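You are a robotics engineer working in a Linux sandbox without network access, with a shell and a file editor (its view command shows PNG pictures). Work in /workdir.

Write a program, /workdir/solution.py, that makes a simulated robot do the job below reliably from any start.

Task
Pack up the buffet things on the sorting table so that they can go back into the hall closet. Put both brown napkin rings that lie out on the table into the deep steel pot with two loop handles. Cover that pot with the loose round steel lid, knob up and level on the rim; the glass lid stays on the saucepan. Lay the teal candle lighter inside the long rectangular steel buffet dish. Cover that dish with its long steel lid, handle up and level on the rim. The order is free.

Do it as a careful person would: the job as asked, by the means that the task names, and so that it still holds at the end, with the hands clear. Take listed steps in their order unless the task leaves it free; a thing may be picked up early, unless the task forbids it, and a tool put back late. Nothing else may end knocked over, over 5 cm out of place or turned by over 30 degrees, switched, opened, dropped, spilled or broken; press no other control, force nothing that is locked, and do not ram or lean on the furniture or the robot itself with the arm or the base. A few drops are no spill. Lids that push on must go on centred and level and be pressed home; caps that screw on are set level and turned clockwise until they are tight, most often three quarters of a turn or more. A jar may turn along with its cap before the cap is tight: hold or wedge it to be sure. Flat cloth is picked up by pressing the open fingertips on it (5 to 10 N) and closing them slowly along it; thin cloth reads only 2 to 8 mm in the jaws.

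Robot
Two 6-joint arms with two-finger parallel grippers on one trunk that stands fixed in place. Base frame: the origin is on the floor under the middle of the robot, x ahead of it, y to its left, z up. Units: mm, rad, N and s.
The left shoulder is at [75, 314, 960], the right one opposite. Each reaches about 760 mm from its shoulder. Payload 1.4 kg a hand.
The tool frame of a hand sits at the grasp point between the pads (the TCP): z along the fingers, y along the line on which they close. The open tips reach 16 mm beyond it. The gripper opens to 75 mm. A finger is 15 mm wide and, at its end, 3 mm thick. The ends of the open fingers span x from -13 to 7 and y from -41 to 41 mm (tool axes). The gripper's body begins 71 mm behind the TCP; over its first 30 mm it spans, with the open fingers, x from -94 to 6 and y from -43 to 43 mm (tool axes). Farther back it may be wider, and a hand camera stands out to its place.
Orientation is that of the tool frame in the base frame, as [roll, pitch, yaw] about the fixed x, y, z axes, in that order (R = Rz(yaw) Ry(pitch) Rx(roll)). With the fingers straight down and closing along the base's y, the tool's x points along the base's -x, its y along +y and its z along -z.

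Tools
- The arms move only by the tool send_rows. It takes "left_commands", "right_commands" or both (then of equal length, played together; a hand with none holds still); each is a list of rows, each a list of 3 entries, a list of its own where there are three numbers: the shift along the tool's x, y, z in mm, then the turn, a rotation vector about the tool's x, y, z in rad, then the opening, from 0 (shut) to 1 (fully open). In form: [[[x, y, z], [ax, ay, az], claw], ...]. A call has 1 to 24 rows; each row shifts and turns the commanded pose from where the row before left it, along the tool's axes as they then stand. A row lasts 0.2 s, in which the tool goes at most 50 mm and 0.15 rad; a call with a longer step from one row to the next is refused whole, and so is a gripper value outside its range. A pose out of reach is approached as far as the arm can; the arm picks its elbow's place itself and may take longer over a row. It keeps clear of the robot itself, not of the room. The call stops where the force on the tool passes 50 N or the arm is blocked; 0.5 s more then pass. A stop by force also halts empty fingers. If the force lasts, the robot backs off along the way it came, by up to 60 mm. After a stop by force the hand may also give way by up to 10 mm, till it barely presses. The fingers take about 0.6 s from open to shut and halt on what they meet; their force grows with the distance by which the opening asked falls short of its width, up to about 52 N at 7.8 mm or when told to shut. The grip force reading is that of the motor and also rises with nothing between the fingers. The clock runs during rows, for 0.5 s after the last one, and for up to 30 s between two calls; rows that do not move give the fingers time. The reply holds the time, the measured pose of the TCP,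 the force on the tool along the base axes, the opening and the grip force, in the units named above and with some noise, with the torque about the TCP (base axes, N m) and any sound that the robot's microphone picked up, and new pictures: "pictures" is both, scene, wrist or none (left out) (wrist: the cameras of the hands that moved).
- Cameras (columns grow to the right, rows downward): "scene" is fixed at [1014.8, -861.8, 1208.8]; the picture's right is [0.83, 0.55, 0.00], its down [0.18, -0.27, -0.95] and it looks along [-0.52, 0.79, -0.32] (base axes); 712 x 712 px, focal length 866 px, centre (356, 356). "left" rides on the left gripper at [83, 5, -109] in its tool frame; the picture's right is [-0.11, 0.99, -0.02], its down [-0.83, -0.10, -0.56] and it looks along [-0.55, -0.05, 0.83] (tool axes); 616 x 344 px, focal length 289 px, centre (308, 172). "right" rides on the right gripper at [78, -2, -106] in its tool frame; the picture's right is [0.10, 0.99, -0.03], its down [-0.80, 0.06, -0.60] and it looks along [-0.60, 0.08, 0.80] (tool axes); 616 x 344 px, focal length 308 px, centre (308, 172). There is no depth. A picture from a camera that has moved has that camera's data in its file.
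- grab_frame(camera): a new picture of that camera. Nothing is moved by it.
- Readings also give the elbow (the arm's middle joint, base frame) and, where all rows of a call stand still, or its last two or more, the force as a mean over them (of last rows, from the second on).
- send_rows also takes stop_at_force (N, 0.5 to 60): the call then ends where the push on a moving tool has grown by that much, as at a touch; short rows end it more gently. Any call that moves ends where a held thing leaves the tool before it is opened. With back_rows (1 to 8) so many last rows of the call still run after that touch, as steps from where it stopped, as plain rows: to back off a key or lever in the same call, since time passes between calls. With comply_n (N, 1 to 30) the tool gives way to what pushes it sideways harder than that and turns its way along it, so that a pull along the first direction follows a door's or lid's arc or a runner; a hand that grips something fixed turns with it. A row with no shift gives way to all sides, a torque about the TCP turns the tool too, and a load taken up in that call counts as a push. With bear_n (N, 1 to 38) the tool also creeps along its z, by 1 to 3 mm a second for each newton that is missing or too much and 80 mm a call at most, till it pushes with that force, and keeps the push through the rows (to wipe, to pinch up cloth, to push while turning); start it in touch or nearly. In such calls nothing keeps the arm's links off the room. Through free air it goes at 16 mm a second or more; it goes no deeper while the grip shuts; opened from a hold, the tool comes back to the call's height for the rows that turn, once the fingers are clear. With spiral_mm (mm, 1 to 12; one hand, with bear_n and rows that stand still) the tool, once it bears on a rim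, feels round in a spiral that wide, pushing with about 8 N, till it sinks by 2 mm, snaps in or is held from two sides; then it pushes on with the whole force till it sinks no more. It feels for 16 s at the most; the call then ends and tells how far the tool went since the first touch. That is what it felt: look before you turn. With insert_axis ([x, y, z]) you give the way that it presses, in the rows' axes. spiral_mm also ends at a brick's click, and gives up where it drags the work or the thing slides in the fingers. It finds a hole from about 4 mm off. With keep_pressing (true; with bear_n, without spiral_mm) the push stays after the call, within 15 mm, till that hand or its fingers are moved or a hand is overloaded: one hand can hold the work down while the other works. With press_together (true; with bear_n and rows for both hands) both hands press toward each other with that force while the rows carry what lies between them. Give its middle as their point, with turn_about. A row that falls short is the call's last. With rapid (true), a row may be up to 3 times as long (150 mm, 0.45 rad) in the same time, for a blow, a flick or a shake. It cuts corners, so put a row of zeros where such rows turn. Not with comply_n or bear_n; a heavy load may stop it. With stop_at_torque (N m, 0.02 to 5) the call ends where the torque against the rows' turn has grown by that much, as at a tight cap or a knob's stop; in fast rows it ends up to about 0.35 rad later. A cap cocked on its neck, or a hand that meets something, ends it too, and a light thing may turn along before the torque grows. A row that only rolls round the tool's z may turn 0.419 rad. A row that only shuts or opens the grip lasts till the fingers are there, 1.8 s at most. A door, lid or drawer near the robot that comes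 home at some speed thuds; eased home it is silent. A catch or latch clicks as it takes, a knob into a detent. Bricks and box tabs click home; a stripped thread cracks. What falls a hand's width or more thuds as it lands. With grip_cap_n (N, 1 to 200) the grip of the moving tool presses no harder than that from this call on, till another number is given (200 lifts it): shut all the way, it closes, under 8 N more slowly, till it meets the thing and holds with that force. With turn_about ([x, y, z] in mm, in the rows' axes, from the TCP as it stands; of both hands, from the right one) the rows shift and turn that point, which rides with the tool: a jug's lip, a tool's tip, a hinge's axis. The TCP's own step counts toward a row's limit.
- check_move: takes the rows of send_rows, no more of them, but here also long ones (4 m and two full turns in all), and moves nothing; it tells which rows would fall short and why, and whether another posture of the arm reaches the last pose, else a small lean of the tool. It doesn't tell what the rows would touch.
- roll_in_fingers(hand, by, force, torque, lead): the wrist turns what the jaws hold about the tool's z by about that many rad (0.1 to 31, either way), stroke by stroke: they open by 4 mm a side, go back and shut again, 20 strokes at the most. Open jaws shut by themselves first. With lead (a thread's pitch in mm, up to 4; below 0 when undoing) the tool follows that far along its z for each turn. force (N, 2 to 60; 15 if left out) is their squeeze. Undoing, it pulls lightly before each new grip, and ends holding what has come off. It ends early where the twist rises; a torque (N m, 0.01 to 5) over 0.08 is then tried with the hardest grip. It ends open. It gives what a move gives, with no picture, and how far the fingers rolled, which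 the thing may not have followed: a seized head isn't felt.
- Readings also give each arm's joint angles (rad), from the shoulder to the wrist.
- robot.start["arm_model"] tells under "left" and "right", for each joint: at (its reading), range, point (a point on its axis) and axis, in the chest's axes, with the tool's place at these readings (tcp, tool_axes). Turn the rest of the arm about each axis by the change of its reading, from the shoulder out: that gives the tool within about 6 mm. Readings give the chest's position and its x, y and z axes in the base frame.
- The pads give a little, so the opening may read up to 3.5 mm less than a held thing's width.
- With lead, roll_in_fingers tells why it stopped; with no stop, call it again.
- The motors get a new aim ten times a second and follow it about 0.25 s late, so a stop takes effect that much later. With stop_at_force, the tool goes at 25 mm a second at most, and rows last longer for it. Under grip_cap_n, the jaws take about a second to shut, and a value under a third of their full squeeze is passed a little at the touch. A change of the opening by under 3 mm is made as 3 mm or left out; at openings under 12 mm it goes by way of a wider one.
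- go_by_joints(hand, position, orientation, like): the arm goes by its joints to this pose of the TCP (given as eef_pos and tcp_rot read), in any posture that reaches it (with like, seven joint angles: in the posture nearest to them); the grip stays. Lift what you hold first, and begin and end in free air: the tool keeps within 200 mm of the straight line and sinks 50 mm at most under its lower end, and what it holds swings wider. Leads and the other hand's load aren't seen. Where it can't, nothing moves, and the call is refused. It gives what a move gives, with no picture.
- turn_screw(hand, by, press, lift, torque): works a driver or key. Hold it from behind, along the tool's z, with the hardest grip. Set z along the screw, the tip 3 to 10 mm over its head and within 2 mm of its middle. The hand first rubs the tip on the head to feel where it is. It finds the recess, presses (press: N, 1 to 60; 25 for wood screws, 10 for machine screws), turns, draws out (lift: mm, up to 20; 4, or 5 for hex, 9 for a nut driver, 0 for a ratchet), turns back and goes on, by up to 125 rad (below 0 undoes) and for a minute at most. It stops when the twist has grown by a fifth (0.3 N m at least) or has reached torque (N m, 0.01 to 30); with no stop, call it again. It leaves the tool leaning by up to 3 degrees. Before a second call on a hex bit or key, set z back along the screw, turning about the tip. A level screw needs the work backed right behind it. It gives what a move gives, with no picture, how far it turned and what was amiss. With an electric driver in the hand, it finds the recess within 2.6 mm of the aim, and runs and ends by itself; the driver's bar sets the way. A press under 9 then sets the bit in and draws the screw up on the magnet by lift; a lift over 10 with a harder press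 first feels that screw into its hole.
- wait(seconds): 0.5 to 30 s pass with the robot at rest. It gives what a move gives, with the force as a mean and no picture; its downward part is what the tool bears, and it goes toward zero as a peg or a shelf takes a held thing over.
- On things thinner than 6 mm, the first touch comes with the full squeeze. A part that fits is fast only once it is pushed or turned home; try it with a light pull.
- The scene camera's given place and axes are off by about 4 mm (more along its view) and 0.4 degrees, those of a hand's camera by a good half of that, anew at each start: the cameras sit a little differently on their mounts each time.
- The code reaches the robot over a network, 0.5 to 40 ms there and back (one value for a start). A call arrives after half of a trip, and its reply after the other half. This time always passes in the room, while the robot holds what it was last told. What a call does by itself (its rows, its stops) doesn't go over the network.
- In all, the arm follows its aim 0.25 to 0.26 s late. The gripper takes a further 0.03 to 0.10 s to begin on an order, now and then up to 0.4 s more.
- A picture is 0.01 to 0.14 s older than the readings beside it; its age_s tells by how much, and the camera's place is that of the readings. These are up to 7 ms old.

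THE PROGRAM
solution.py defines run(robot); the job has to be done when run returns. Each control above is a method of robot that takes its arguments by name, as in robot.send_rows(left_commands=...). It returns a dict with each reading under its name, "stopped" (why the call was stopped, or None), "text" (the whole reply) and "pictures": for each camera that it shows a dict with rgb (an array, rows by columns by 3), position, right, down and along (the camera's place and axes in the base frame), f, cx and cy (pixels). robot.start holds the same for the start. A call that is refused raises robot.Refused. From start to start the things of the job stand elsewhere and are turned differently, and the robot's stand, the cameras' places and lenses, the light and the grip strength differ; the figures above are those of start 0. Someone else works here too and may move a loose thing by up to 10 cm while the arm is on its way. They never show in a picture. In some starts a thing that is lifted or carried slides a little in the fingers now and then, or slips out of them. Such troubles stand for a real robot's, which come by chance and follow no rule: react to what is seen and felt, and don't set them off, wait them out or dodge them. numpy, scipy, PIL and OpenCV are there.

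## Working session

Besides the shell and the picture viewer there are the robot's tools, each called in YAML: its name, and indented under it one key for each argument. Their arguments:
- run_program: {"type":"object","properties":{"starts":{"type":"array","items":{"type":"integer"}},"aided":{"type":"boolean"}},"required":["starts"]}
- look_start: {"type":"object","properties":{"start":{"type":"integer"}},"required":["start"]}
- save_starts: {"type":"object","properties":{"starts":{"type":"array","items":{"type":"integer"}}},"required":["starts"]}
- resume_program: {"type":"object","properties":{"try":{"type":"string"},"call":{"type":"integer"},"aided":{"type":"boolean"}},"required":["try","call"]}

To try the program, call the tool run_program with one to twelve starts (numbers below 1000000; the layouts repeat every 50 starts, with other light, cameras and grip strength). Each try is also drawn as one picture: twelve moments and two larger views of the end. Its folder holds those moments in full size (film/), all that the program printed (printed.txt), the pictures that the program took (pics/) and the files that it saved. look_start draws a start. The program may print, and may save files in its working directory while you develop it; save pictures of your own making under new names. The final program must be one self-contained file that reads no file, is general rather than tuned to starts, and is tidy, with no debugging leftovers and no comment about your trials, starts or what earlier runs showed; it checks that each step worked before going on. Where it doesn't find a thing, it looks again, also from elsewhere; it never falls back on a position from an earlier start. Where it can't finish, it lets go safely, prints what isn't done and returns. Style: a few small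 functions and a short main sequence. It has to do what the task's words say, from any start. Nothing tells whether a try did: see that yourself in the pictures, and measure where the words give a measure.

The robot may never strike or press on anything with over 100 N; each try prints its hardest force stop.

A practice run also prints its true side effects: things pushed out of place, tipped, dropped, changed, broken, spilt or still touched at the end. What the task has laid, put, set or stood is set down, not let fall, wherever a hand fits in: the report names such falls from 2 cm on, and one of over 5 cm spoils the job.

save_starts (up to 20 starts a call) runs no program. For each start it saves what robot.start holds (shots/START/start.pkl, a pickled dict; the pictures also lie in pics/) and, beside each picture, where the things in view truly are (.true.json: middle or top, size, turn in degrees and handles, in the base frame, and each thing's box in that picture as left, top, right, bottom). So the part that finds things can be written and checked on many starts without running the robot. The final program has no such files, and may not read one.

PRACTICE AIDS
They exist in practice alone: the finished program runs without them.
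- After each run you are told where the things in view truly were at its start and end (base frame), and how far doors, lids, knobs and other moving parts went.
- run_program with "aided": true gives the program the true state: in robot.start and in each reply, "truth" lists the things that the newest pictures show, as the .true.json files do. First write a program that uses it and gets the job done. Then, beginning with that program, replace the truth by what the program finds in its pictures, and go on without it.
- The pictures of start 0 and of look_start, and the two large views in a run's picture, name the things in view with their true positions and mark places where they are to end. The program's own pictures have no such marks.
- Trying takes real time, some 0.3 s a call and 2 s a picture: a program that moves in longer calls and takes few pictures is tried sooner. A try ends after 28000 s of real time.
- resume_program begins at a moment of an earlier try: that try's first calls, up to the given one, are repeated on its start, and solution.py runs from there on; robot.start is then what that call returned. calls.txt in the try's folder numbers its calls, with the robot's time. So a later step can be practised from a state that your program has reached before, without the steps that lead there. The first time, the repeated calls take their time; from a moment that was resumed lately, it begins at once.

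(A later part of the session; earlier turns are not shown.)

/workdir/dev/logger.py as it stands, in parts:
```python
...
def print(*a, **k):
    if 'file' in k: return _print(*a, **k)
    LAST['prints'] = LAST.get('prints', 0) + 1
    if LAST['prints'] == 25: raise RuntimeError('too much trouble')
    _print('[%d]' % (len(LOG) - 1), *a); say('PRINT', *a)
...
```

run_program:
  starts: [40,41,42,43,44,45,46,47,48,49]
  aided: false

```text
start 40: the program ran to its end; ended at 472 s after 274 calls; force stops 0; side effects: none; picture: runs/024_start40/film.png
truly, at the start (base frame, mm): napkin ring middle [410.0, 204.0, 806.0], turned -109.0 degrees; napkin ring middle [603.0, 174.0, 806.0], turned -39.0 degrees; pot lid middle [471.0, 378.0, 819.0], turned 172.0 degrees; cooking pot middle [456.0, 71.0, 854.0], turned 12.0 degrees; candle lighter middle [508.0, -305.0, 803.0], turned 16.0 degrees; buffet dish lid middle [513.0, -516.0, 832.0], turned 101.0 degrees; buffet dish middle [522.0, -127.0, 826.0], turned 0.0 degrees; lighter safety catch middle [472.0, -302.0, 816.0], slid to 0.0 (shut 0.0, open 8.0); lighter trigger middle [474.0, -323.0, 803.0], slid to -0.0 (shut 0.0, open 8.0); battery middle [705.0, 250.0, 804.0], turned -90.0 degrees; battery middle [704.0, 222.0, 804.0], turned -90.0 degrees; small tray middle [704.0, 207.0, 799.0], turned -90.0 degrees; battery middle [704.0, 194.0, 804.0], turned -90.0 degrees; battery middle [704.0, 164.0, 804.0], turned -90.0 degrees; body lotion pump bottle middle [748.0, -400.0, 882.0], turned -178.0 degrees; body lotion pump bottle pump middle [758.0, -399.0, 992.0], slid to -0.0 (shut 0.0, open 13.0)
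truly, at the end (base frame, mm): pot lid middle [457.0, 72.0, 941.0], turned -152.0 degrees; cooking pot middle [458.0, 72.0, 854.0], turned 12.0 degrees; buffet dish lid middle [521.0, -128.0, 897.0], turned 180.0 degrees; buffet dish middle [522.0, -127.0, 826.0], turned 0.0 degrees
truly, parts that move: lighter safety catch slides from 0 (shut) to 8 (open) mm: 0 at the start, 0 to 0 on the way, 0 at the end; lighter trigger slides from 0 (shut) to 8 (open) mm: -0 at the start, -0 to -0 on the way, -0 at the end; body lotion pump bottle pump slides from 0 (shut) to 13 (open) mm: -0 at the start, -0 to -0 on the way, -0 at the end; kitchen scale tare button slides from 0 (shut) to 2 (open) mm: -0 at the start, -0 to -0 on the way, -0 at the end; battery tester button slides from 0 (shut) to 8 (open) mm: -0 at the start, -0 to -0 on the way, -0 at the end; meter pointer turns from 0 (shut) to 70 (open) degrees: 0 at the start, 0 to 0 on the way, 0 at the end; flashlight switch slides from 0 (shut) to 12 (open) mm: 0 at the start, 0 to 0 on the way, 0 at the end
All packed.

start 41: the program ran to its end; ended at 520 s after 295 calls; force stops 0; side effects: none; picture: runs/024_start41/film.png
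truly, at the start (base frame, mm): napkin ring middle [443.0, 222.0, 804.0], turned 140.0 degrees; napkin ring middle [600.0, 221.0, 804.0], turned -42.0 degrees; pot lid middle [512.0, 405.0, 816.0], turned 152.0 degrees; cooking pot middle [523.0, 83.0, 851.0], turned 3.0 degrees; candle lighter middle [572.0, -252.0, 800.0], turned 6.0 degrees; buffet dish top [543.0, -104.0, 793.0], turned 13.0 degrees; buffet dish lid middle [560.0, -467.0, 829.0], turned 90.0 degrees; buffet dish middle [543.0, -104.0, 823.0], turned 13.0 degrees; lighter trigger middle [536.0, -263.0, 800.0], slid to -0.0 (shut 0.0, open 8.0); lighter safety catch middle [538.0, -242.0, 813.0], slid to 0.0 (shut 0.0, open 8.0); junior shampoo bottle middle [759.0, -398.0, 887.0], turned 64.0 degrees; battery middle [769.0, 281.0, 801.0], turned -89.0 degrees; battery middle [769.0, 255.0, 801.0], turned -89.0 degrees; battery middle [769.0, 229.0, 801.0], turned -89.0 degrees; small tray middle [769.0, 241.0, 796.0], turned -89.0 degrees; junior shampoo bottle flip lid middle [760.0, -398.0, 990.0], turned to -0.0 degrees (shut 0.0, open 150.0)
truly, at the end (base frame, mm): pot lid middle [523.0, 83.0, 938.0], turned 85.0 degrees; cooking pot middle [523.0, 83.0, 851.0], turned 3.0 degrees; buffet dish lid middle [543.0, -102.0, 894.0], turned -166.0 degrees; buffet dish middle [543.0, -104.0, 823.0], turned 13.0 degrees
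truly, parts that move: lighter trigger slides from 0 (shut) to 8 (open) mm: -0 at the start, -0 to -0 on the way, -0 at the end; lighter safety catch slides from 0 (shut) to 8 (open) mm: 0 at the start, 0 to 0 on the way, 0 at the end; junior shampoo bottle flip lid turns from 0 (shut) to 150 (open) degrees: -0 at the start, -0 to -0 on the way, -0 at the end; battery tester button slides from 0 (shut) to 8 (open) mm: -0 at the start, -0 to -0 on the way, -0 at the end; meter pointer turns from 0 (shut) to 70 (open) degrees: 0 at the start, 0 to 0 on the way, 0 at the end; flashlight switch slides from 0 (shut) to 12 (open) mm: 0 at the start, 0 to 0 on the way, 0 at the end; kitchen scale tare button slides from 0 (shut) to 2 (open) mm: -0 at the start, -0 to -0 on the way, -0 at the end
All packed.

start 42: the program ran to its end; ended at 490 s after 278 calls; force stops 0; side effects: none; picture: runs/024_start42/film.png
truly, at the start (base frame, mm): napkin ring middle [591.0, 262.0, 808.0], turned 107.0 degrees; napkin ring middle [634.0, 204.0, 808.0], turned -27.0 degrees; pot lid middle [524.0, 379.0, 820.0], turned -101.0 degrees; cooking pot middle [576.0, 89.0, 855.0], turned 165.0 degrees; candle lighter middle [521.0, -273.0, 804.0], turned -3.0 degrees; buffet dish lid middle [589.0, -421.0, 832.0], turned 20.0 degrees; buffet dish middle [595.0, -136.0, 826.0], turned 0.0 degrees; lighter trigger middle [483.0, -279.0, 804.0], slid to -0.0 (shut 0.0, open 8.0); lighter safety catch middle [488.0, -258.0, 816.0], slid to 0.0 (shut 0.0, open 8.0); medicine bottle middle [555.0, -634.0, 862.0], turned -122.0 degrees; lid middle [555.0, -634.0, 923.0], turned -122.0 degrees; battery middle [779.0, 244.0, 805.0], turned -90.0 degrees; battery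 middle [778.0, 216.0, 805.0], turned -90.0 degrees; small tray middle [778.0, 201.0, 800.0], turned -90.0 degrees; battery middle [778.0, 188.0, 805.0], turned -90.0 degrees; battery middle [778.0, 161.0, 805.0], turned -90.0 degrees
truly, at the end (base frame, mm): pot lid middle [576.0, 88.0, 942.0], turned 169.0 degrees; cooking pot middle [576.0, 89.0, 855.0], turned 165.0 degrees; buffet dish lid middle [595.0, -135.0, 897.0], turned 0.0 degrees; buffet dish middle [595.0, -136.0, 826.0], turned 0.0 degrees
truly, parts that move: lighter trigger slides from 0 (shut) to 8 (open) mm: -0 at the start, -0 to -0 on the way, -0 at the end; lighter safety catch slides from 0 (shut) to 8 (open) mm: 0 at the start, 0 to 0 on the way, 0 at the end; battery tester button slides from 0 (shut) to 8 (open) mm: -0 at the start, -0 to -0 on the way, -0 at the end; flashlight switch slides from 0 (shut) to 12 (open) mm: 0 at the start, 0 to 0 on the way, 0 at the end; meter pointer turns from 0 (shut) to 70 (open) degrees: 0 at the start, 0 to 0 on the way, 0 at the end
All packed.

start 43: the program ran to its end; ended at 523 s after 293 calls; force stops 0; side effects: none; picture: runs/024_start43/film.png
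truly, at the start (base frame, mm): napkin ring middle [439.0, 291.0, 810.0], turned -80.0 degrees; napkin ring middle [632.0, 286.0, 810.0], turned -127.0 degrees; pot lid middle [500.0, 539.0, 821.0], turned 90.0 degrees; cooking pot middle [523.0, 171.0, 856.0], turned -1.0 degrees; candle lighter middle [524.0, -151.0, 805.0], turned 177.0 degrees; buffet dish lid middle [550.0, -299.0, 834.0], turned 6.0 degrees; buffet dish middle [567.0, -18.0, 828.0], turned 2.0 degrees; body lotion pump bottle middle [588.0, -520.0, 884.0], turned 122.0 degrees; battery middle [734.0, 312.0, 806.0], turned -88.0 degrees; battery middle [732.0, 339.0, 806.0], turned -88.0 degrees; battery middle [735.0, 285.0, 806.0], turned -88.0 degrees; small tray middle [733.0, 325.0, 802.0], turned -88.0 degrees; battery middle [731.0, 366.0, 806.0], turned -88.0 degrees; battery tester button middle [718.0, 145.0, 890.0], slid to -0.0 (shut 0.0, open 8.0); battery tester middle [719.0, 177.0, 839.0], turned -85.0 degrees; sticky label middle [553.0, -641.0, 798.0], turned -88.0 degrees
truly, at the end (base frame, mm): pot lid middle [525.0, 170.0, 943.0], turned 32.0 degrees; cooking pot middle [524.0, 171.0, 856.0], turned -1.0 degrees; buffet dish lid middle [569.0, -19.0, 899.0], turned 3.0 degrees; buffet dish middle [567.0, -18.0, 828.0], turned 2.0 degrees; body lotion pump bottle pump middle [594.0, -529.0, 994.0], slid to -0.0 (shut 0.0, open 13.0); body lotion pump bottle middle [588.0, -520.0, 884.0], turned 122.0 degrees
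truly, parts that move: battery tester button slides from 0 (shut) to 8 (open) mm: -0 at the start, -0 to -0 on the way, -0 at the end; body lotion pump bottle pump slides from 0 (shut) to 13 (open) mm: -0 at the start, -0 to -0 on the way, -0 at the end; lighter safety catch slides from 0 (shut) to 8 (open) mm: 0 at the start, 0 to 0 on the way, 0 at the end; lighter trigger slides from 0 (shut) to 8 (open) mm: -0 at the start, -0 to -0 on the way, -0 at the end; kitchen scale tare button slides from 0 (shut) to 2 (open) mm: -0 at the start, -0 to -0 on the way, -0 at the end; flashlight switch slides from 0 (shut) to 12 (open) mm: 0 at the start, 0 to 0 on the way, 0 at the end; meter pointer turns from 0 (shut) to 70 (open) degrees: 0 at the start, 0 to 0 on the way, 0 at the end; table lamp switch slides from 0 (shut) to 14 (open) mm: 0 at the start, 0 to 0 on the way, 0 at the end
lighter: the lighter is not where it was
All packed.

start 44: the program ran to its end; ended at 527 s after 302 calls; force stops 0; side effects: none; picture: runs/024_start44/film.png
truly, at the start (base frame, mm): napkin ring middle [498.0, 348.0, 818.0], turned -159.0 degrees; napkin ring middle [629.0, 310.0, 818.0], turned 116.0 degrees; pot lid middle [468.0, 484.0, 829.0], turned -18.0 degrees; cooking pot middle [492.0, 161.0, 864.0], turned 179.0 degrees; candle lighter middle [594.0, -181.0, 813.0], turned 4.0 degrees; buffet dish lid middle [634.0, -396.0, 841.0], turned 84.0 degrees; buffet dish middle [576.0, -28.0, 835.0], turned 7.0 degrees; sticky label middle [610.0, -650.0, 806.0], turned -83.0 degrees; tube bulb middle [831.0, -213.0, 880.0], turned -85.0 degrees
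truly, at the end (base frame, mm): pot lid middle [492.0, 160.0, 951.0], turned -89.0 degrees; cooking pot middle [492.0, 161.0, 864.0], turned 179.0 degrees; buffet dish lid middle [576.0, -28.0, 906.0], turned -173.0 degrees; buffet dish middle [576.0, -28.0, 835.0], turned 7.0 degrees
truly, parts that move: battery tester button slides from 0 (shut) to 8 (open) mm: -0 at the start, -0 to -0 on the way, -0 at the end; flashlight switch slides from 0 (shut) to 12 (open) mm: 0 at the start, 0 to 0 on the way, 0 at the end; lighter safety catch slides from 0 (shut) to 8 (open) mm: 0 at the start, 0 to 0 on the way, 0 at the end; lighter trigger slides from 0 (shut) to 8 (open) mm: -0 at the start, -0 to -0 on the way, -0 at the end; kitchen scale tare button slides from 0 (shut) to 2 (open) mm: -0 at the start, -0 to -0 on the way, -0 at the end; meter pointer turns from 0 (shut) to 70 (open) degrees: 0 at the start, 0 to 0 on the way, 0 at the end
dish lid: the dish lid is not between the fingers
All packed.

start 45: the program ran to its end; ended at 479 s after 271 calls; force stops 0; side effects: none; picture: runs/024_start45/film.png
truly, at the start (base frame, mm): 
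truly, at the end (base frame, mm): pot lid middle [550.0, 67.0, 951.0], turned -127.0 degrees; cooking pot middle [550.0, 63.0, 864.0], turned -22.0 degrees; buffet dish lid middle [544.0, -136.0, 907.0], turned -5.0 degrees; buffet dish middle [547.0, -136.0, 836.0], turned -6.0 degrees; lid middle [513.0, -640.0, 933.0], turned -14.0 degrees
truly, parts that move: battery tester button slides from 0 (shut) to 8 (open) mm: -0 at the start, -0 to -0 on the way, -0 at the end; flashlight switch slides from 0 (shut) to 12 (open) mm: 0 at the start, 0 to 0 on the way, 0 at the end; meter pointer turns from 0 (shut) to 70 (open) degrees: 0 at the start, 0 to 0 on the way, 0 at the end; lighter safety catch slides from 0 (shut) to 8 (open) mm: 0 at the start, 0 to 0 on the way, 0 at the end; lighter trigger slides from 0 (shut) to 8 (open) mm: -0 at the start, -0 to -0 on the way, -0 at the end; hundred watt bulb carton lid turns from 0 (shut) to 160 (open) degrees: 0.8 at the start, 0.8 to 0.8 on the way, 0.8 at the end
All packed.

start 46: the program ran to its end; ended at 481 s after 272 calls; force stops 0; side effects: none; picture: runs/024_start46/film.png
truly, at the start (base frame, mm): napkin ring middle [470.0, 278.0, 820.0], turned 8.0 degrees; napkin ring middle [543.0, 315.0, 820.0], turned 63.0 degrees; pot lid middle [465.0, 494.0, 831.0], turned -117.0 degrees; cooking pot middle [553.0, 174.0, 866.0], turned -5.0 degrees; candle lighter middle [638.0, -197.0, 815.0], turned -5.0 degrees; buffet dish lid middle [706.0, -313.0, 844.0], turned 7.0 degrees; buffet dish middle [597.0, -25.0, 838.0], turned 6.0 degrees; tube bulb middle [632.0, -513.0, 883.0], turned -129.0 degrees; battery middle [742.0, 322.0, 816.0], turned -86.0 degrees; battery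 middle [744.0, 293.0, 816.0], turned -86.0 degrees; battery middle [741.0, 349.0, 816.0], turned -86.0 degrees; small tray middle [741.0, 334.0, 812.0], turned -86.0 degrees; battery middle [739.0, 376.0, 816.0], turned -86.0 degrees; battery tester middle [757.0, 168.0, 849.0], turned -80.0 degrees; battery tester button middle [760.0, 136.0, 900.0], slid to -0.0 (shut 0.0, open 8.0); sticky label middle [634.0, -653.0, 809.0], turned -83.0 degrees
truly, at the end (base frame, mm): pot lid middle [554.0, 173.0, 952.0], turned 144.0 degrees; cooking pot middle [553.0, 174.0, 866.0], turned -5.0 degrees; buffet dish lid middle [594.0, -27.0, 909.0], turned 6.0 degrees; buffet dish middle [597.0, -25.0, 838.0], turned 6.0 degrees; tube bulb middle [632.0, -513.0, 883.0], turned -129.0 degrees
truly, parts that move: battery tester button slides from 0 (shut) to 8 (open) mm: -0 at the start, -0 to -0 on the way, -0 at the end; flashlight switch slides from 0 (shut) to 12 (open) mm: 0 at the start, 0 to 0 on the way, 0 at the end; lighter safety catch slides from 0 (shut) to 8 (open) mm: 0 at the start, 0 to 0 on the way, 0 at the end; lighter trigger slides from 0 (shut) to 8 (open) mm: -0 at the start, -0 to -0 on the way, -0 at the end; spray bottle trigger turns from 0 (shut) to 20 (open) degrees: -0 at the start, -0 to -0 on the way, -0 at the end
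All packed.

start 47: the program ran to its end; ended at 673 s after 387 calls; force stops 0; side effects: none; picture: runs/024_start47/film.png
truly, at the start (base frame, mm): napkin ring middle [483.0, 258.0, 814.0], turned -167.0 degrees; napkin ring middle [612.0, 313.0, 814.0], turned -109.0 degrees; pot lid middle [502.0, 452.0, 827.0], turned -139.0 degrees; cooking pot middle [544.0, 142.0, 862.0], turned 16.0 degrees; candle lighter middle [577.0, -201.0, 811.0], turned 4.0 degrees; buffet dish lid middle [643.0, -340.0, 840.0], turned 19.0 degrees; buffet dish middle [575.0, -57.0, 834.0], turned 6.0 degrees; lighter trigger middle [540.0, -211.0, 811.0], slid to -0.0 (shut 0.0, open 8.0); battery middle [705.0, 279.0, 812.0], turned -92.0 degrees; battery middle [707.0, 309.0, 812.0], turned -92.0 degrees; battery middle [704.0, 248.0, 812.0], turned -92.0 degrees; small tray middle [706.0, 292.0, 808.0], turned -92.0 degrees; battery middle [708.0, 339.0, 812.0], turned -92.0 degrees; battery tester button middle [751.0, 109.0, 896.0], slid to -0.0 (shut 0.0, open 8.0); battery tester middle [753.0, 141.0, 845.0], turned -88.0 degrees; napkin middle [769.0, 508.0, 802.0], its own corners [[630.0, 615.0, 802.0], [659.0, 378.0, 802.0], [899.0, 405.0, 802.0], [870.0, 642.0, 802.0]], 100% lying open
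truly, at the end (base frame, mm): pot lid middle [544.0, 143.0, 948.0], turned -141.0 degrees; cooking pot middle [544.0, 143.0, 862.0], turned 16.0 degrees; buffet dish lid middle [572.0, -56.0, 905.0], turned 6.0 degrees; buffet dish middle [575.0, -57.0, 834.0], turned 6.0 degrees
truly, parts that move: lighter trigger slides from 0 (shut) to 8 (open) mm: -0 at the start, -0 to -0 on the way, -0 at the end; battery tester button slides from 0 (shut) to 8 (open) mm: -0 at the start, -0 to -0 on the way, -0 at the end; flashlight switch slides from 0 (shut) to 12 (open) mm: 0 at the start, 0 to 0 on the way, 0 at the end; lighter safety catch slides from 0 (shut) to 8 (open) mm: 0 at the start, 0 to 0 on the way, 0 at the end; spray bottle trigger turns from 0 (shut) to 20 (open) degrees: -0 at the start, -0 to -0 on the way, -0 at the end; twenty-five watt bulb carton lid turns from 0 (shut) to 160 (open) degrees: 0.8 at the start, 0.8 to 0.8 on the way, 0.8 at the end
lighter: the lighter is not between the fingers
lighter: the lighter is not between the fingers
dish lid: the dish lid is not between the fingers
dish lid: the dish lid is not between the fingers
All packed.

start 48: the program ran to its end; ended at 485 s after 273 calls; force stops 0; side effects: none; picture: runs/024_start48/film.png
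truly, at the start (base frame, mm): 
truly, at the end (base frame, mm): pot lid middle [484.0, 28.0, 950.0], turned -162.0 degrees; cooking pot middle [484.0, 28.0, 863.0], turned -4.0 degrees; buffet dish lid middle [517.0, -167.0, 905.0], turned 178.0 degrees; buffet dish middle [516.0, -167.0, 834.0], turned -2.0 degrees; tube bulb middle [644.0, 118.0, 877.0], turned 129.0 degrees
truly, parts that move: battery tester button slides from 0 (shut) to 8 (open) mm: -0 at the start, -0 to -0 on the way, -0 at the end; flashlight switch slides from 0 (shut) to 12 (open) mm: 0 at the start, 0 to 0 on the way, 0 at the end; meter pointer turns from 0 (shut) to 70 (open) degrees: 0 at the start, 0 to 0 on the way, 0 at the end; lighter safety catch slides from 0 (shut) to 8 (open) mm: 0 at the start, 0 to 0 on the way, 0 at the end; lighter trigger slides from 0 (shut) to 8 (open) mm: -0 at the start, -0 to -0 on the way, -0 at the end; spray bottle trigger turns from 0 (shut) to 20 (open) degrees: -0 at the start, -0 to -0 on the way, -0 at the end; kitchen scale tare button slides from 0 (shut) to 2 (open) mm: -0 at the start, -0 to -0 on the way, -0 at the end; twenty-five watt bulb carton lid turns from 0 (shut) to 160 (open) degrees: 0.8 at the start, 0.8 to 0.8 on the way, 0.8 at the end
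All packed.

start 49: the program ran to its end; ended at 536 s after 312 calls; force stops 0; side effects: none; picture: runs/024_start49/film.png
truly, at the start (base frame, mm): napkin ring middle [514.0, 176.0, 817.0], turned -83.0 degrees; napkin ring middle [689.0, 198.0, 817.0], turned 60.0 degrees; pot lid middle [592.0, 362.0, 829.0], turned 8.0 degrees; cooking pot middle [553.0, 37.0, 864.0], turned 4.0 degrees; candle lighter middle [569.0, -305.0, 813.0], turned 0.0 degrees; buffet dish lid middle [625.0, -443.0, 841.0], turned 179.0 degrees; buffet dish middle [578.0, -150.0, 835.0], turned -3.0 degrees; lighter safety catch middle [536.0, -292.0, 825.0], slid to 0.0 (shut 0.0, open 8.0); lighter trigger middle [532.0, -313.0, 813.0], slid to -0.0 (shut 0.0, open 8.0); battery middle [771.0, 225.0, 814.0], turned -88.0 degrees; battery middle [772.0, 199.0, 814.0], turned -88.0 degrees; small tray middle [773.0, 184.0, 809.0], turned -88.0 degrees; battery middle [773.0, 172.0, 814.0], turned -88.0 degrees; battery middle [774.0, 145.0, 814.0], turned -88.0 degrees; battery tester button middle [715.0, 11.0, 898.0], slid to -0.0 (shut 0.0, open 8.0); battery tester middle [731.0, 39.0, 847.0], turned -115.0 degrees
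truly, at the end (base frame, mm): pot lid middle [552.0, 36.0, 951.0], turned -37.0 degrees; cooking pot middle [553.0, 37.0, 864.0], turned 4.0 degrees; buffet dish lid middle [579.0, -149.0, 906.0], turned 176.0 degrees; buffet dish middle [578.0, -150.0, 835.0], turned -3.0 degrees
truly, parts that move: lighter safety catch slides from 0 (shut) to 8 (open) mm: 0 at the start, 0 to 0 on the way, 0 at the end; lighter trigger slides from 0 (shut) to 8 (open) mm: -0 at the start, -0 to -0 on the way, -0 at the end; battery tester button slides from 0 (shut) to 8 (open) mm: -0 at the start, -0 to -0 on the way, -0 at the end; flashlight switch slides from 0 (shut) to 12 (open) mm: 0 at the start, 0 to 0 on the way, 0 at the end; meter pointer turns from 0 (shut) to 70 (open) degrees: 0 at the start, 0 to 0 on the way, 0 at the end; kitchen scale tare button slides from 0 (shut) to 2 (open) mm: -0 at the start, -0 to -0 on the way, -0 at the end; spray bottle trigger turns from 0 (shut) to 20 (open) degrees: -0 at the start, -0 to -0 on the way, -0 at the end
All packed.
```

View /workdir/runs/024_start45/film.png

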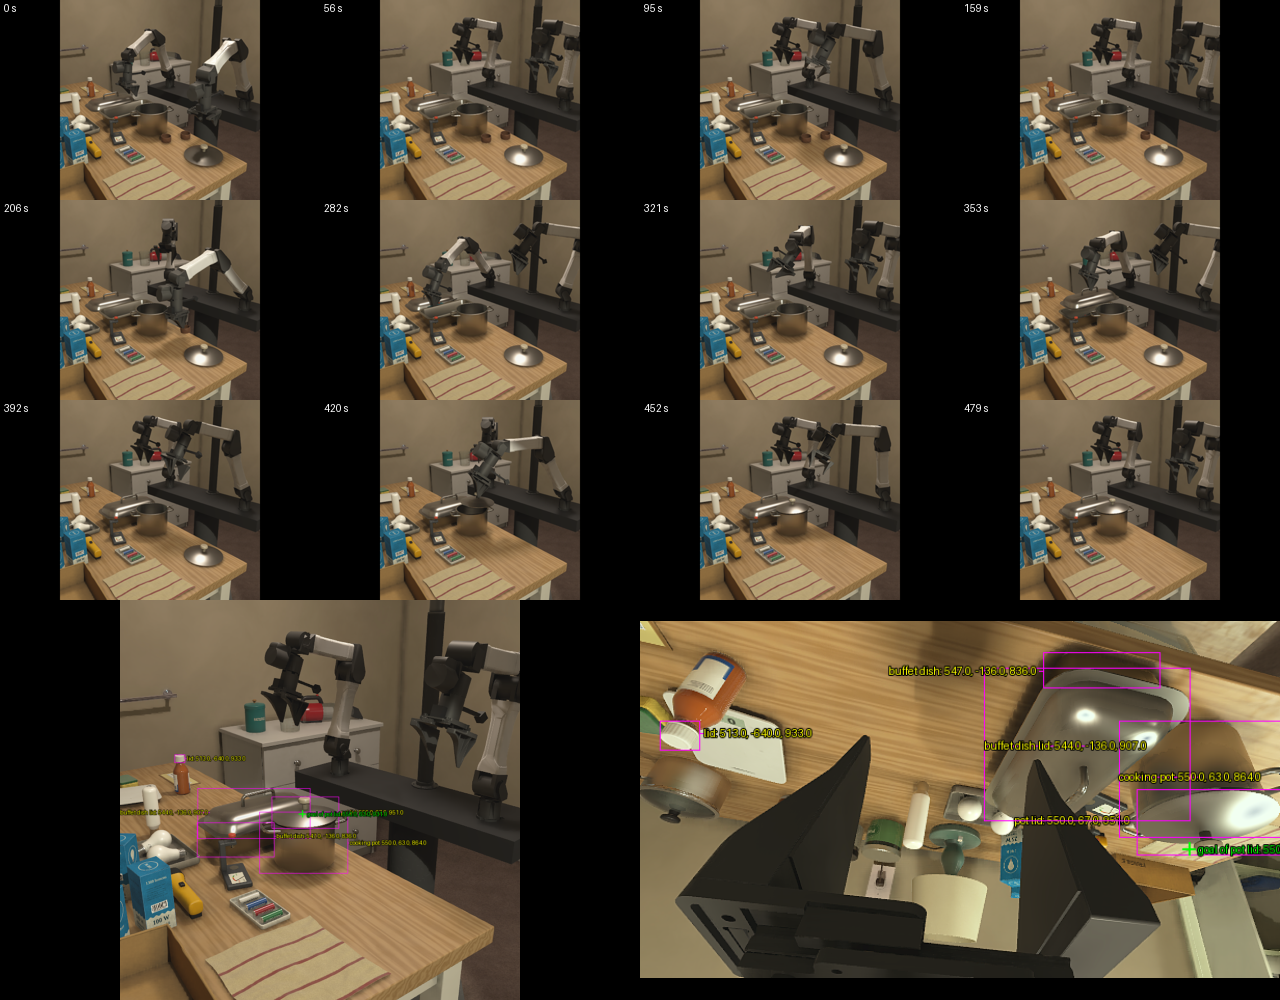

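```bash
cd /workdir && cat dev/pics.py; ls runs/024_start45 runs/024_start45/film; ls runs/024_start45/pics | grep -c png; sed -n 1,12p runs/024_start45/calls.txt | cut -c1-200; ls runs/024_start45/pics | head -20
```

```text
import sys, glob
from PIL import Image, ImageDraw
run=sys.argv[1]
names=sys.argv[2:]
ims=[]
for n in names:
    im=Image.open(f'/workdir/runs/{run}/pics/{n}.png').convert('RGB')
    if 'scene' in n: im=im.crop((48,300,664,644))
    ImageDraw.Draw(im).text((4,4),n,fill=(255,255,0))
    ims.append(im)
W=616;H=344;c=3 if len(ims)>4 else 2
r=(len(ims)+c-1)//c
M=Image.new('RGB',(W*c,H*r))
for i,im in enumerate(ims): M.paste(im,(i%c*W,i//c*H))
M.save('/workdir/dev/m1.png')
runs/024_start45:
calls.txt
film
film.png
pics
printed.txt
solution.py

runs/024_start45/film:
00_0s.png
01_56s.png
02_95s.png
03_159s.png
04_206s.png
05_282s.png
06_321s.png
07_353s.png
08_392s.png
09_420s.png
10_452s.png
11_479s.png
130
1 0.1 s grab_frame
2 0.2 s grab_frame
3 2.9 s send_rows
4 5.4 s send_rows
5 5.5 s grab_frame
6 17.0 s send_rows
7 17.1 s grab_frame
8 17.2 s grab_frame
9 23.1 s send_rows
10 26.0 s send_rows
11 26.1 s grab_frame
12 26.2 s grab_frame
000_left.json
000_left.png
000_right.json
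000_right.png
000_scene.json
000_scene.png
001_left.json
001_left.png
002_right.json
002_right.png
006_scene.json
006_scene.png
009_left.json
009_left.png
010_scene.json
010_scene.png
014_left.json
014_left.png
015_scene.json
015_scene.png
```

```bash
cd /workdir && cat runs/024_start45/pics/009_left.json; cat > dev/inside.py <<'E'
import sys, glob, json, numpy as np, cv2
from PIL import Image, ImageDraw
# run start potx poty potz dishx dishy dishz
def load(p):
    c=json.load(open(p[:-4]+'.json')); return c
def proj(c,P):
    d=np.array(P,float)-c['position']; z=d@np.array(c['along'])
    return np.stack([c['cx']+c['f']*(d@np.array(c['right']))/z, c['cy']+c['f']*(d@np.array(c['down']))/z],-1), z
def last(run,hand,P,half,test,least):
    best=None
    for p in sorted(glob.glob(f'/workdir/runs/{run}/pics/*_{hand}.png')):
        c=load(p); uv,z=proj(c,[P])
        if z[0]<80 or not(120<uv[0,0]<500 and 30<uv[0,1]<260): continue
        if np.hypot(*(np.array(c['position'])-P)[:2])>half[2]: continue
        a=np.linspace(0,6.28,24)
        poly,_=proj(c,np.array(P)+np.stack([half[0]*np.cos(a),half[1]*np.sin(a),0*a],-1))
        m=np.zeros((344,616),np.uint8); cv2.fillPoly(m,[poly.astype(np.int32)],1)
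        im=np.array(Image.open(p).convert('RGB'))
        if (test(im.astype(float))&(m>0)).sum()>least: best=p
    return best
brown=lambda i:(i[...,0]>1.55*i[...,1])&(i[...,0]>35)
teal=lambda i:(i[...,1]>1.4*i[...,0])&(i[...,1]>45)
def sheet(rows,out):
    M=Image.new('RGB',(4*462,258*((len(rows)+1)//2)))
    for k,(run,pot,dish) in enumerate(rows):
        for j,p in enumerate([last(run,'left',np.array(pot)-[0,0,45],(72,72,150),brown,150),last(run,'right',np.array(dish)-[0,0,20],(150,75,190),teal,150)]):
            if p is None: print(run,j,'none'); continue
            im=Image.open(p).convert('RGB').resize((462,258),Image.LANCZOS)
            ImageDraw.Draw(im).text((4,4),run+' '+p.split('/')[-1],fill=(255,255,0))
            M.paste(im,((k%2*2+j)*462,k//2*258))
    M.save(out)
if __name__=='__main__':
    T={40:([458,72,854],[522,-127,826]),41:([523,83,851],[543,-104,823]),42:([576,89,855],[595,-136,826]),43:([524,171,856],[567,-18,828]),
    44:([492,161,864],[576,-28,835]),45:([550,63,864],[547,-136,836]),46:([553,174,866],[597,-25,838]),47:([544,143,862],[575,-57,834]),
    48:([484,28,863],[516,-167,834]),49:([553,37,864],[578,-150,835])}
    sheet([(f'024_start{s}',*v) for s,v in T.items()],'/workdir/dev/m1.png')
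E
python dev/inside.py
```

```text
{"position": [362.6, 216.5, 1108.4], "right": [-0.8823, -0.0672, -0.4658], "down": [-0.3432, 0.7692, 0.539], "along": [0.3221, 0.6355, -0.7018], "f": 341.5, "cx": 308.0, "cy": 172.0, "age_s": 0.102}024_start40 0 none
024_start41 0 none
024_start42 0 none
024_start44 0 none
024_start44 1 none
024_start45 0 none
024_start47 0 none
024_start48 0 none
024_start49 0 none
```

```bash
cd /workdir && python - <<'E'
import sys; sys.path.insert(0,'dev')
from inside import *
run='024_start40';P=np.array([458,72,854-45.])
for p in sorted(glob.glob(f'/workdir/runs/{run}/pics/*_left.png')):
    c=load(p); uv,z=proj(c,[P]); print(p[-12:],uv.round(),z.round(),np.hypot(*(np.array(c['position'])-P)[:2]).round())
E
```

```text
000_left.png [[ 95. 177.]] [265.] 276.0
001_left.png [[ 95. 177.]] [265.] 276.0
009_left.png [[ 36. 264.]] [405.] 453.0
012_left.png [[305.  29.]] [397.] 251.0
015_left.png [[211. 200.]] [326.] 107.0
025_left.png [[176. 195.]] [320.] 149.0
028_left.png [[220. 188.]] [443.] 276.0
030_left.png [[178. 277.]] [459.] 432.0
053_left.png [[230. 163.]] [359.] 197.0
056_left.png [[97. 89.]] [358.] 193.0
059_left.png [[104. 184.]] [277.] 163.0
064_left.png [[-94. -20.]] [124.] 163.0
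068_left.png [[-561. -663.]] [38.] 127.0
075_left.png [[-1024.  -789.]] [25.] 127.0
079_left.png [[-483. -587.]] [42.] 127.0
083_left.png [[289.  11.]] [237.] 123.0
103_left.png [[324.  51.]] [306.] 103.0
107_left.png [[127.  64.]] [369.] 218.0
110_left.png [[283. 153.]] [364.] 214.0
114_left.png [[219. 197.]] [309.] 255.0
118_left.png [[172. 187.]] [241.] 228.0
122_left.png [[156. 218.]] [221.] 229.0
126_left.png [[174. 190.]] [243.] 230.0
130_left.png [[260.  22.]] [232.] 134.0
146_left.png [[200.  23.]] [255.] 111.0
158_left.png [[404. -41.]] [343.] 309.0
170_left.png [[404. -41.]] [343.] 309.0
174_left.png [[404. -41.]] [343.] 309.0
200_left.png [[404. -46.]] [340.] 307.0
212_left.png [[404. -45.]] [340.] 307.0
216_left.png [[404. -45.]] [340.] 307.0
220_left.png [[404. -45.]] [340.] 307.0
237_left.png [[362.  85.]] [435.] 236.0
241_left.png [[370. 291.]] [425.] 297.0
245_left.png [[235. 237.]] [422.] 385.0
249_left.png [[182. 231.]] [383.] 401.0
253_left.png [[179. 253.]] [366.] 401.0
257_left.png [[184. 228.]] [383.] 401.0
261_left.png [[282. -25.]] [243.] 131.0
265_left.png [[327. -34.]] [224.] 119.0
281_left.png [[132.  54.]] [370.] 215.0
290_left.png [[101. 121.]] [379.] 67.0
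```

```bash
cd /workdir && sed -i 's/not(120<uv\[0,0\]<500 and 30<uv\[0,1\]<260)/not(40<uv[0,0]<580 and -15<uv[0,1]<300)/; s/1.55\*i\[...,1\])&(i\[...,0\]>35)/1.4*i[...,1])\&(i[...,0]>25)/; s/(150,75,190)/(150,75,230)/' dev/inside.py && python dev/inside.py
```

```text
024_start42 0 none
024_start44 0 none
024_start49 0 none
```

View /workdir/dev/m1.png

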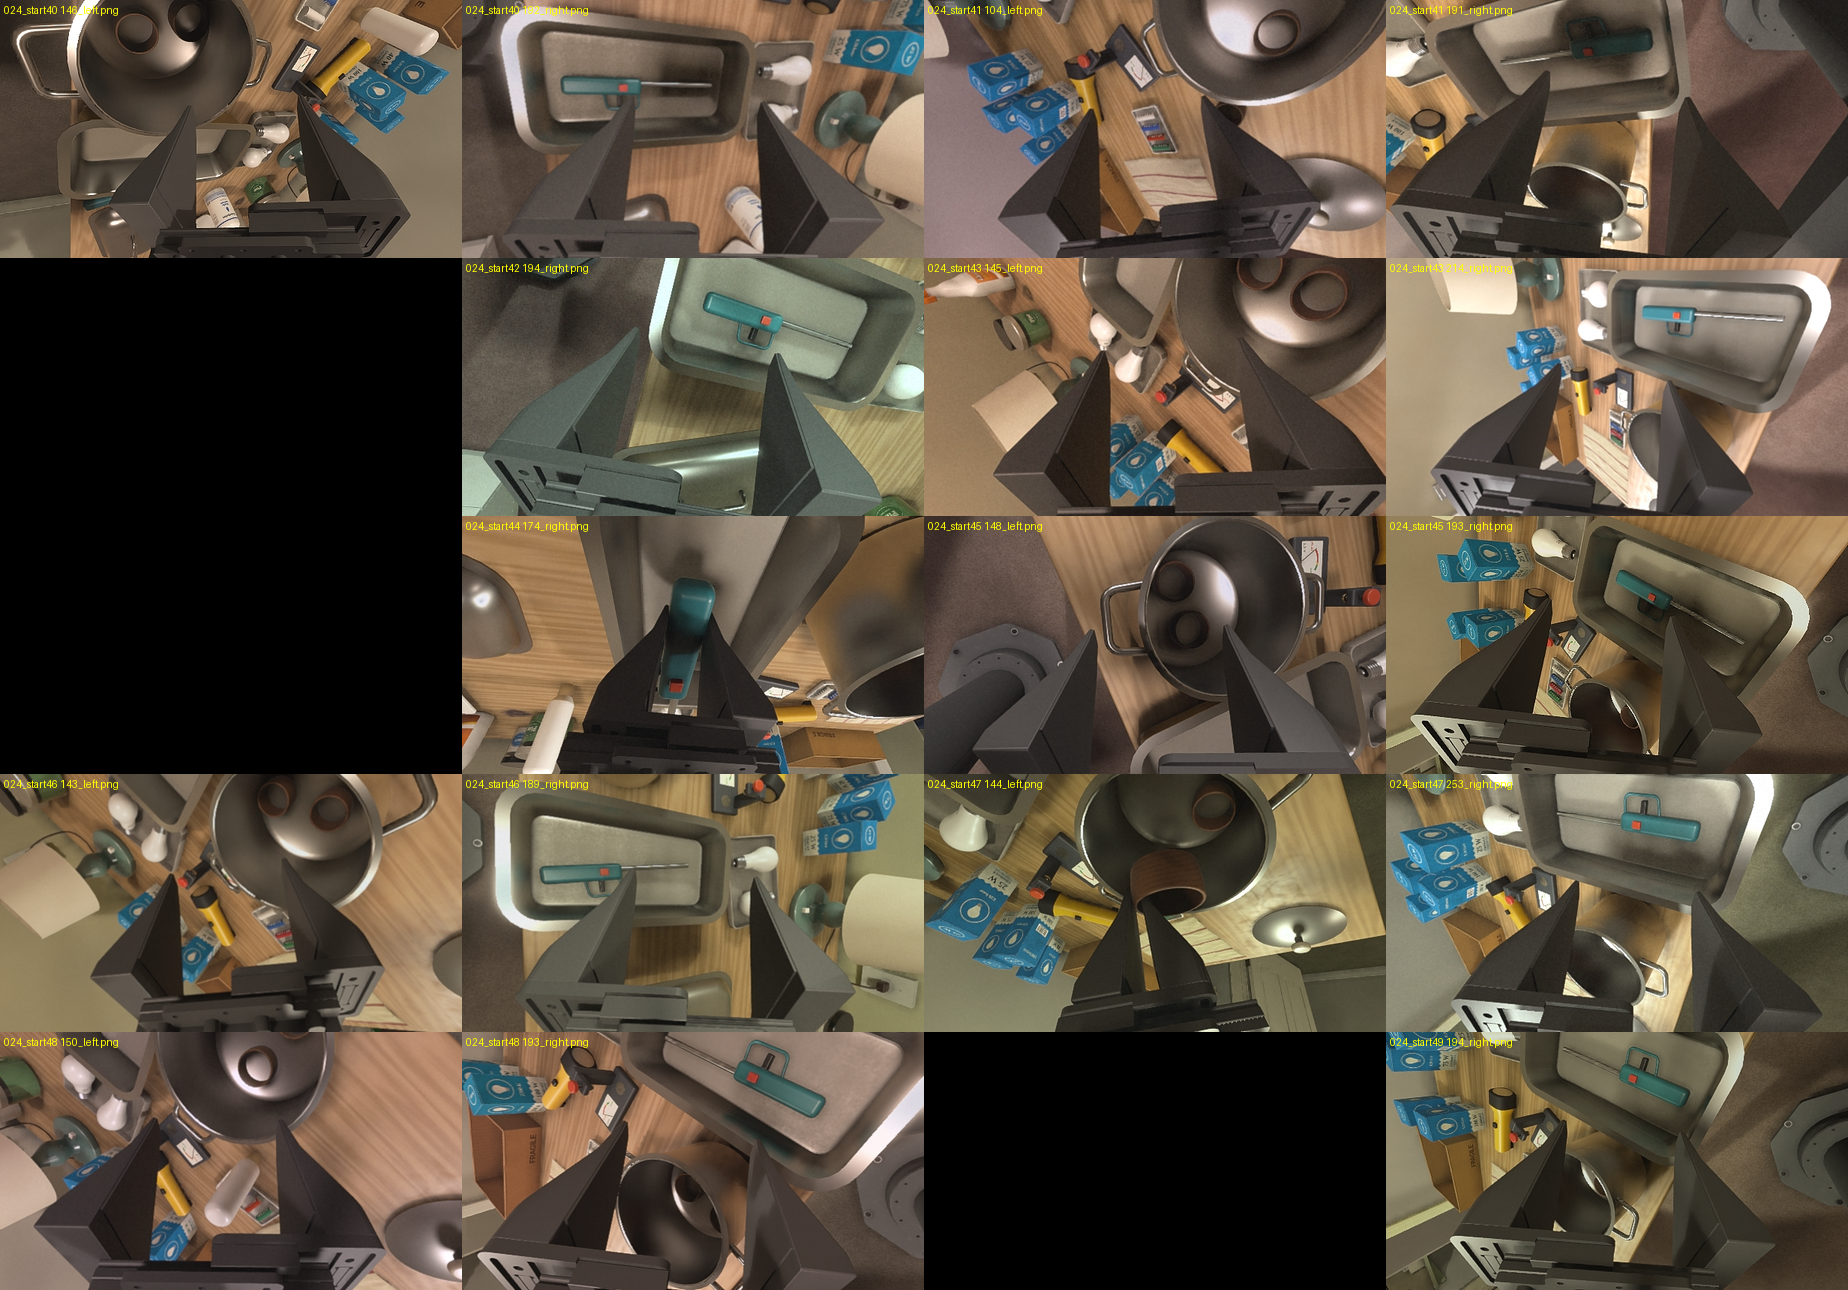

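```bash
cd /workdir && for s in 41 42 44 47 48 49; do echo $s $(ls runs/024_start$s/pics | grep 'left.png' | sed 's/_left.png//' | awk '$1>125 && $1<185'); done; echo 44r $(ls runs/024_start44/pics | grep 'right.png' | sed 's/_right.png//' | awk '$1>170 && $1<260')
```

```text
41 127 131 147 161 173 177
42 127 131 135 151 164 176 180
44 127 131 147 159 171 175
47 127 131 135 139 144 160 172
48 127 133 150 163 175 179
49 127 131 135 151 164 176 180
44r 174 189 192 195 200 204 209 222 225 230 234 239 243 248 252
```

```bash
cd /workdir && python - <<'E'
from PIL import Image, ImageDraw
L=[(41,'147_left'),(42,'151_left'),(44,'147_left'),(47,'160_left'),(48,'150_left'),(49,'151_left'),(44,'189_right'),(48,'133_left'),(48,'193_right')]
M=Image.new('RGB',(616*3,344*3))
for i,(s,n) in enumerate(L):
    im=Image.open(f'runs/024_start{s}/pics/{n}.png').convert('RGB').point(lambda v:int(255*(v/255)**0.75))
    ImageDraw.Draw(im).text((4,4),f'{s} {n}',fill=(255,255,0)); M.paste(im,(i%3*616,i//3*344))
M.save('dev/m1.png')
M=Image.new('RGB',(1920,1500))
for i,s in enumerate(range(40,50)):
    im=Image.open(f'runs/024_start{s}/film.png').convert('RGB'); im=im.crop((0,im.height-400,1280,im.height)).resize((960,300),Image.LANCZOS)
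    ImageDraw.Draw(im).text((4,4),f'{s}',fill=(255,255,0)); M.paste(im,(i%2*960,i//2*300))
M.save('dev/m2.png')
E
```

```text
(no output)
```

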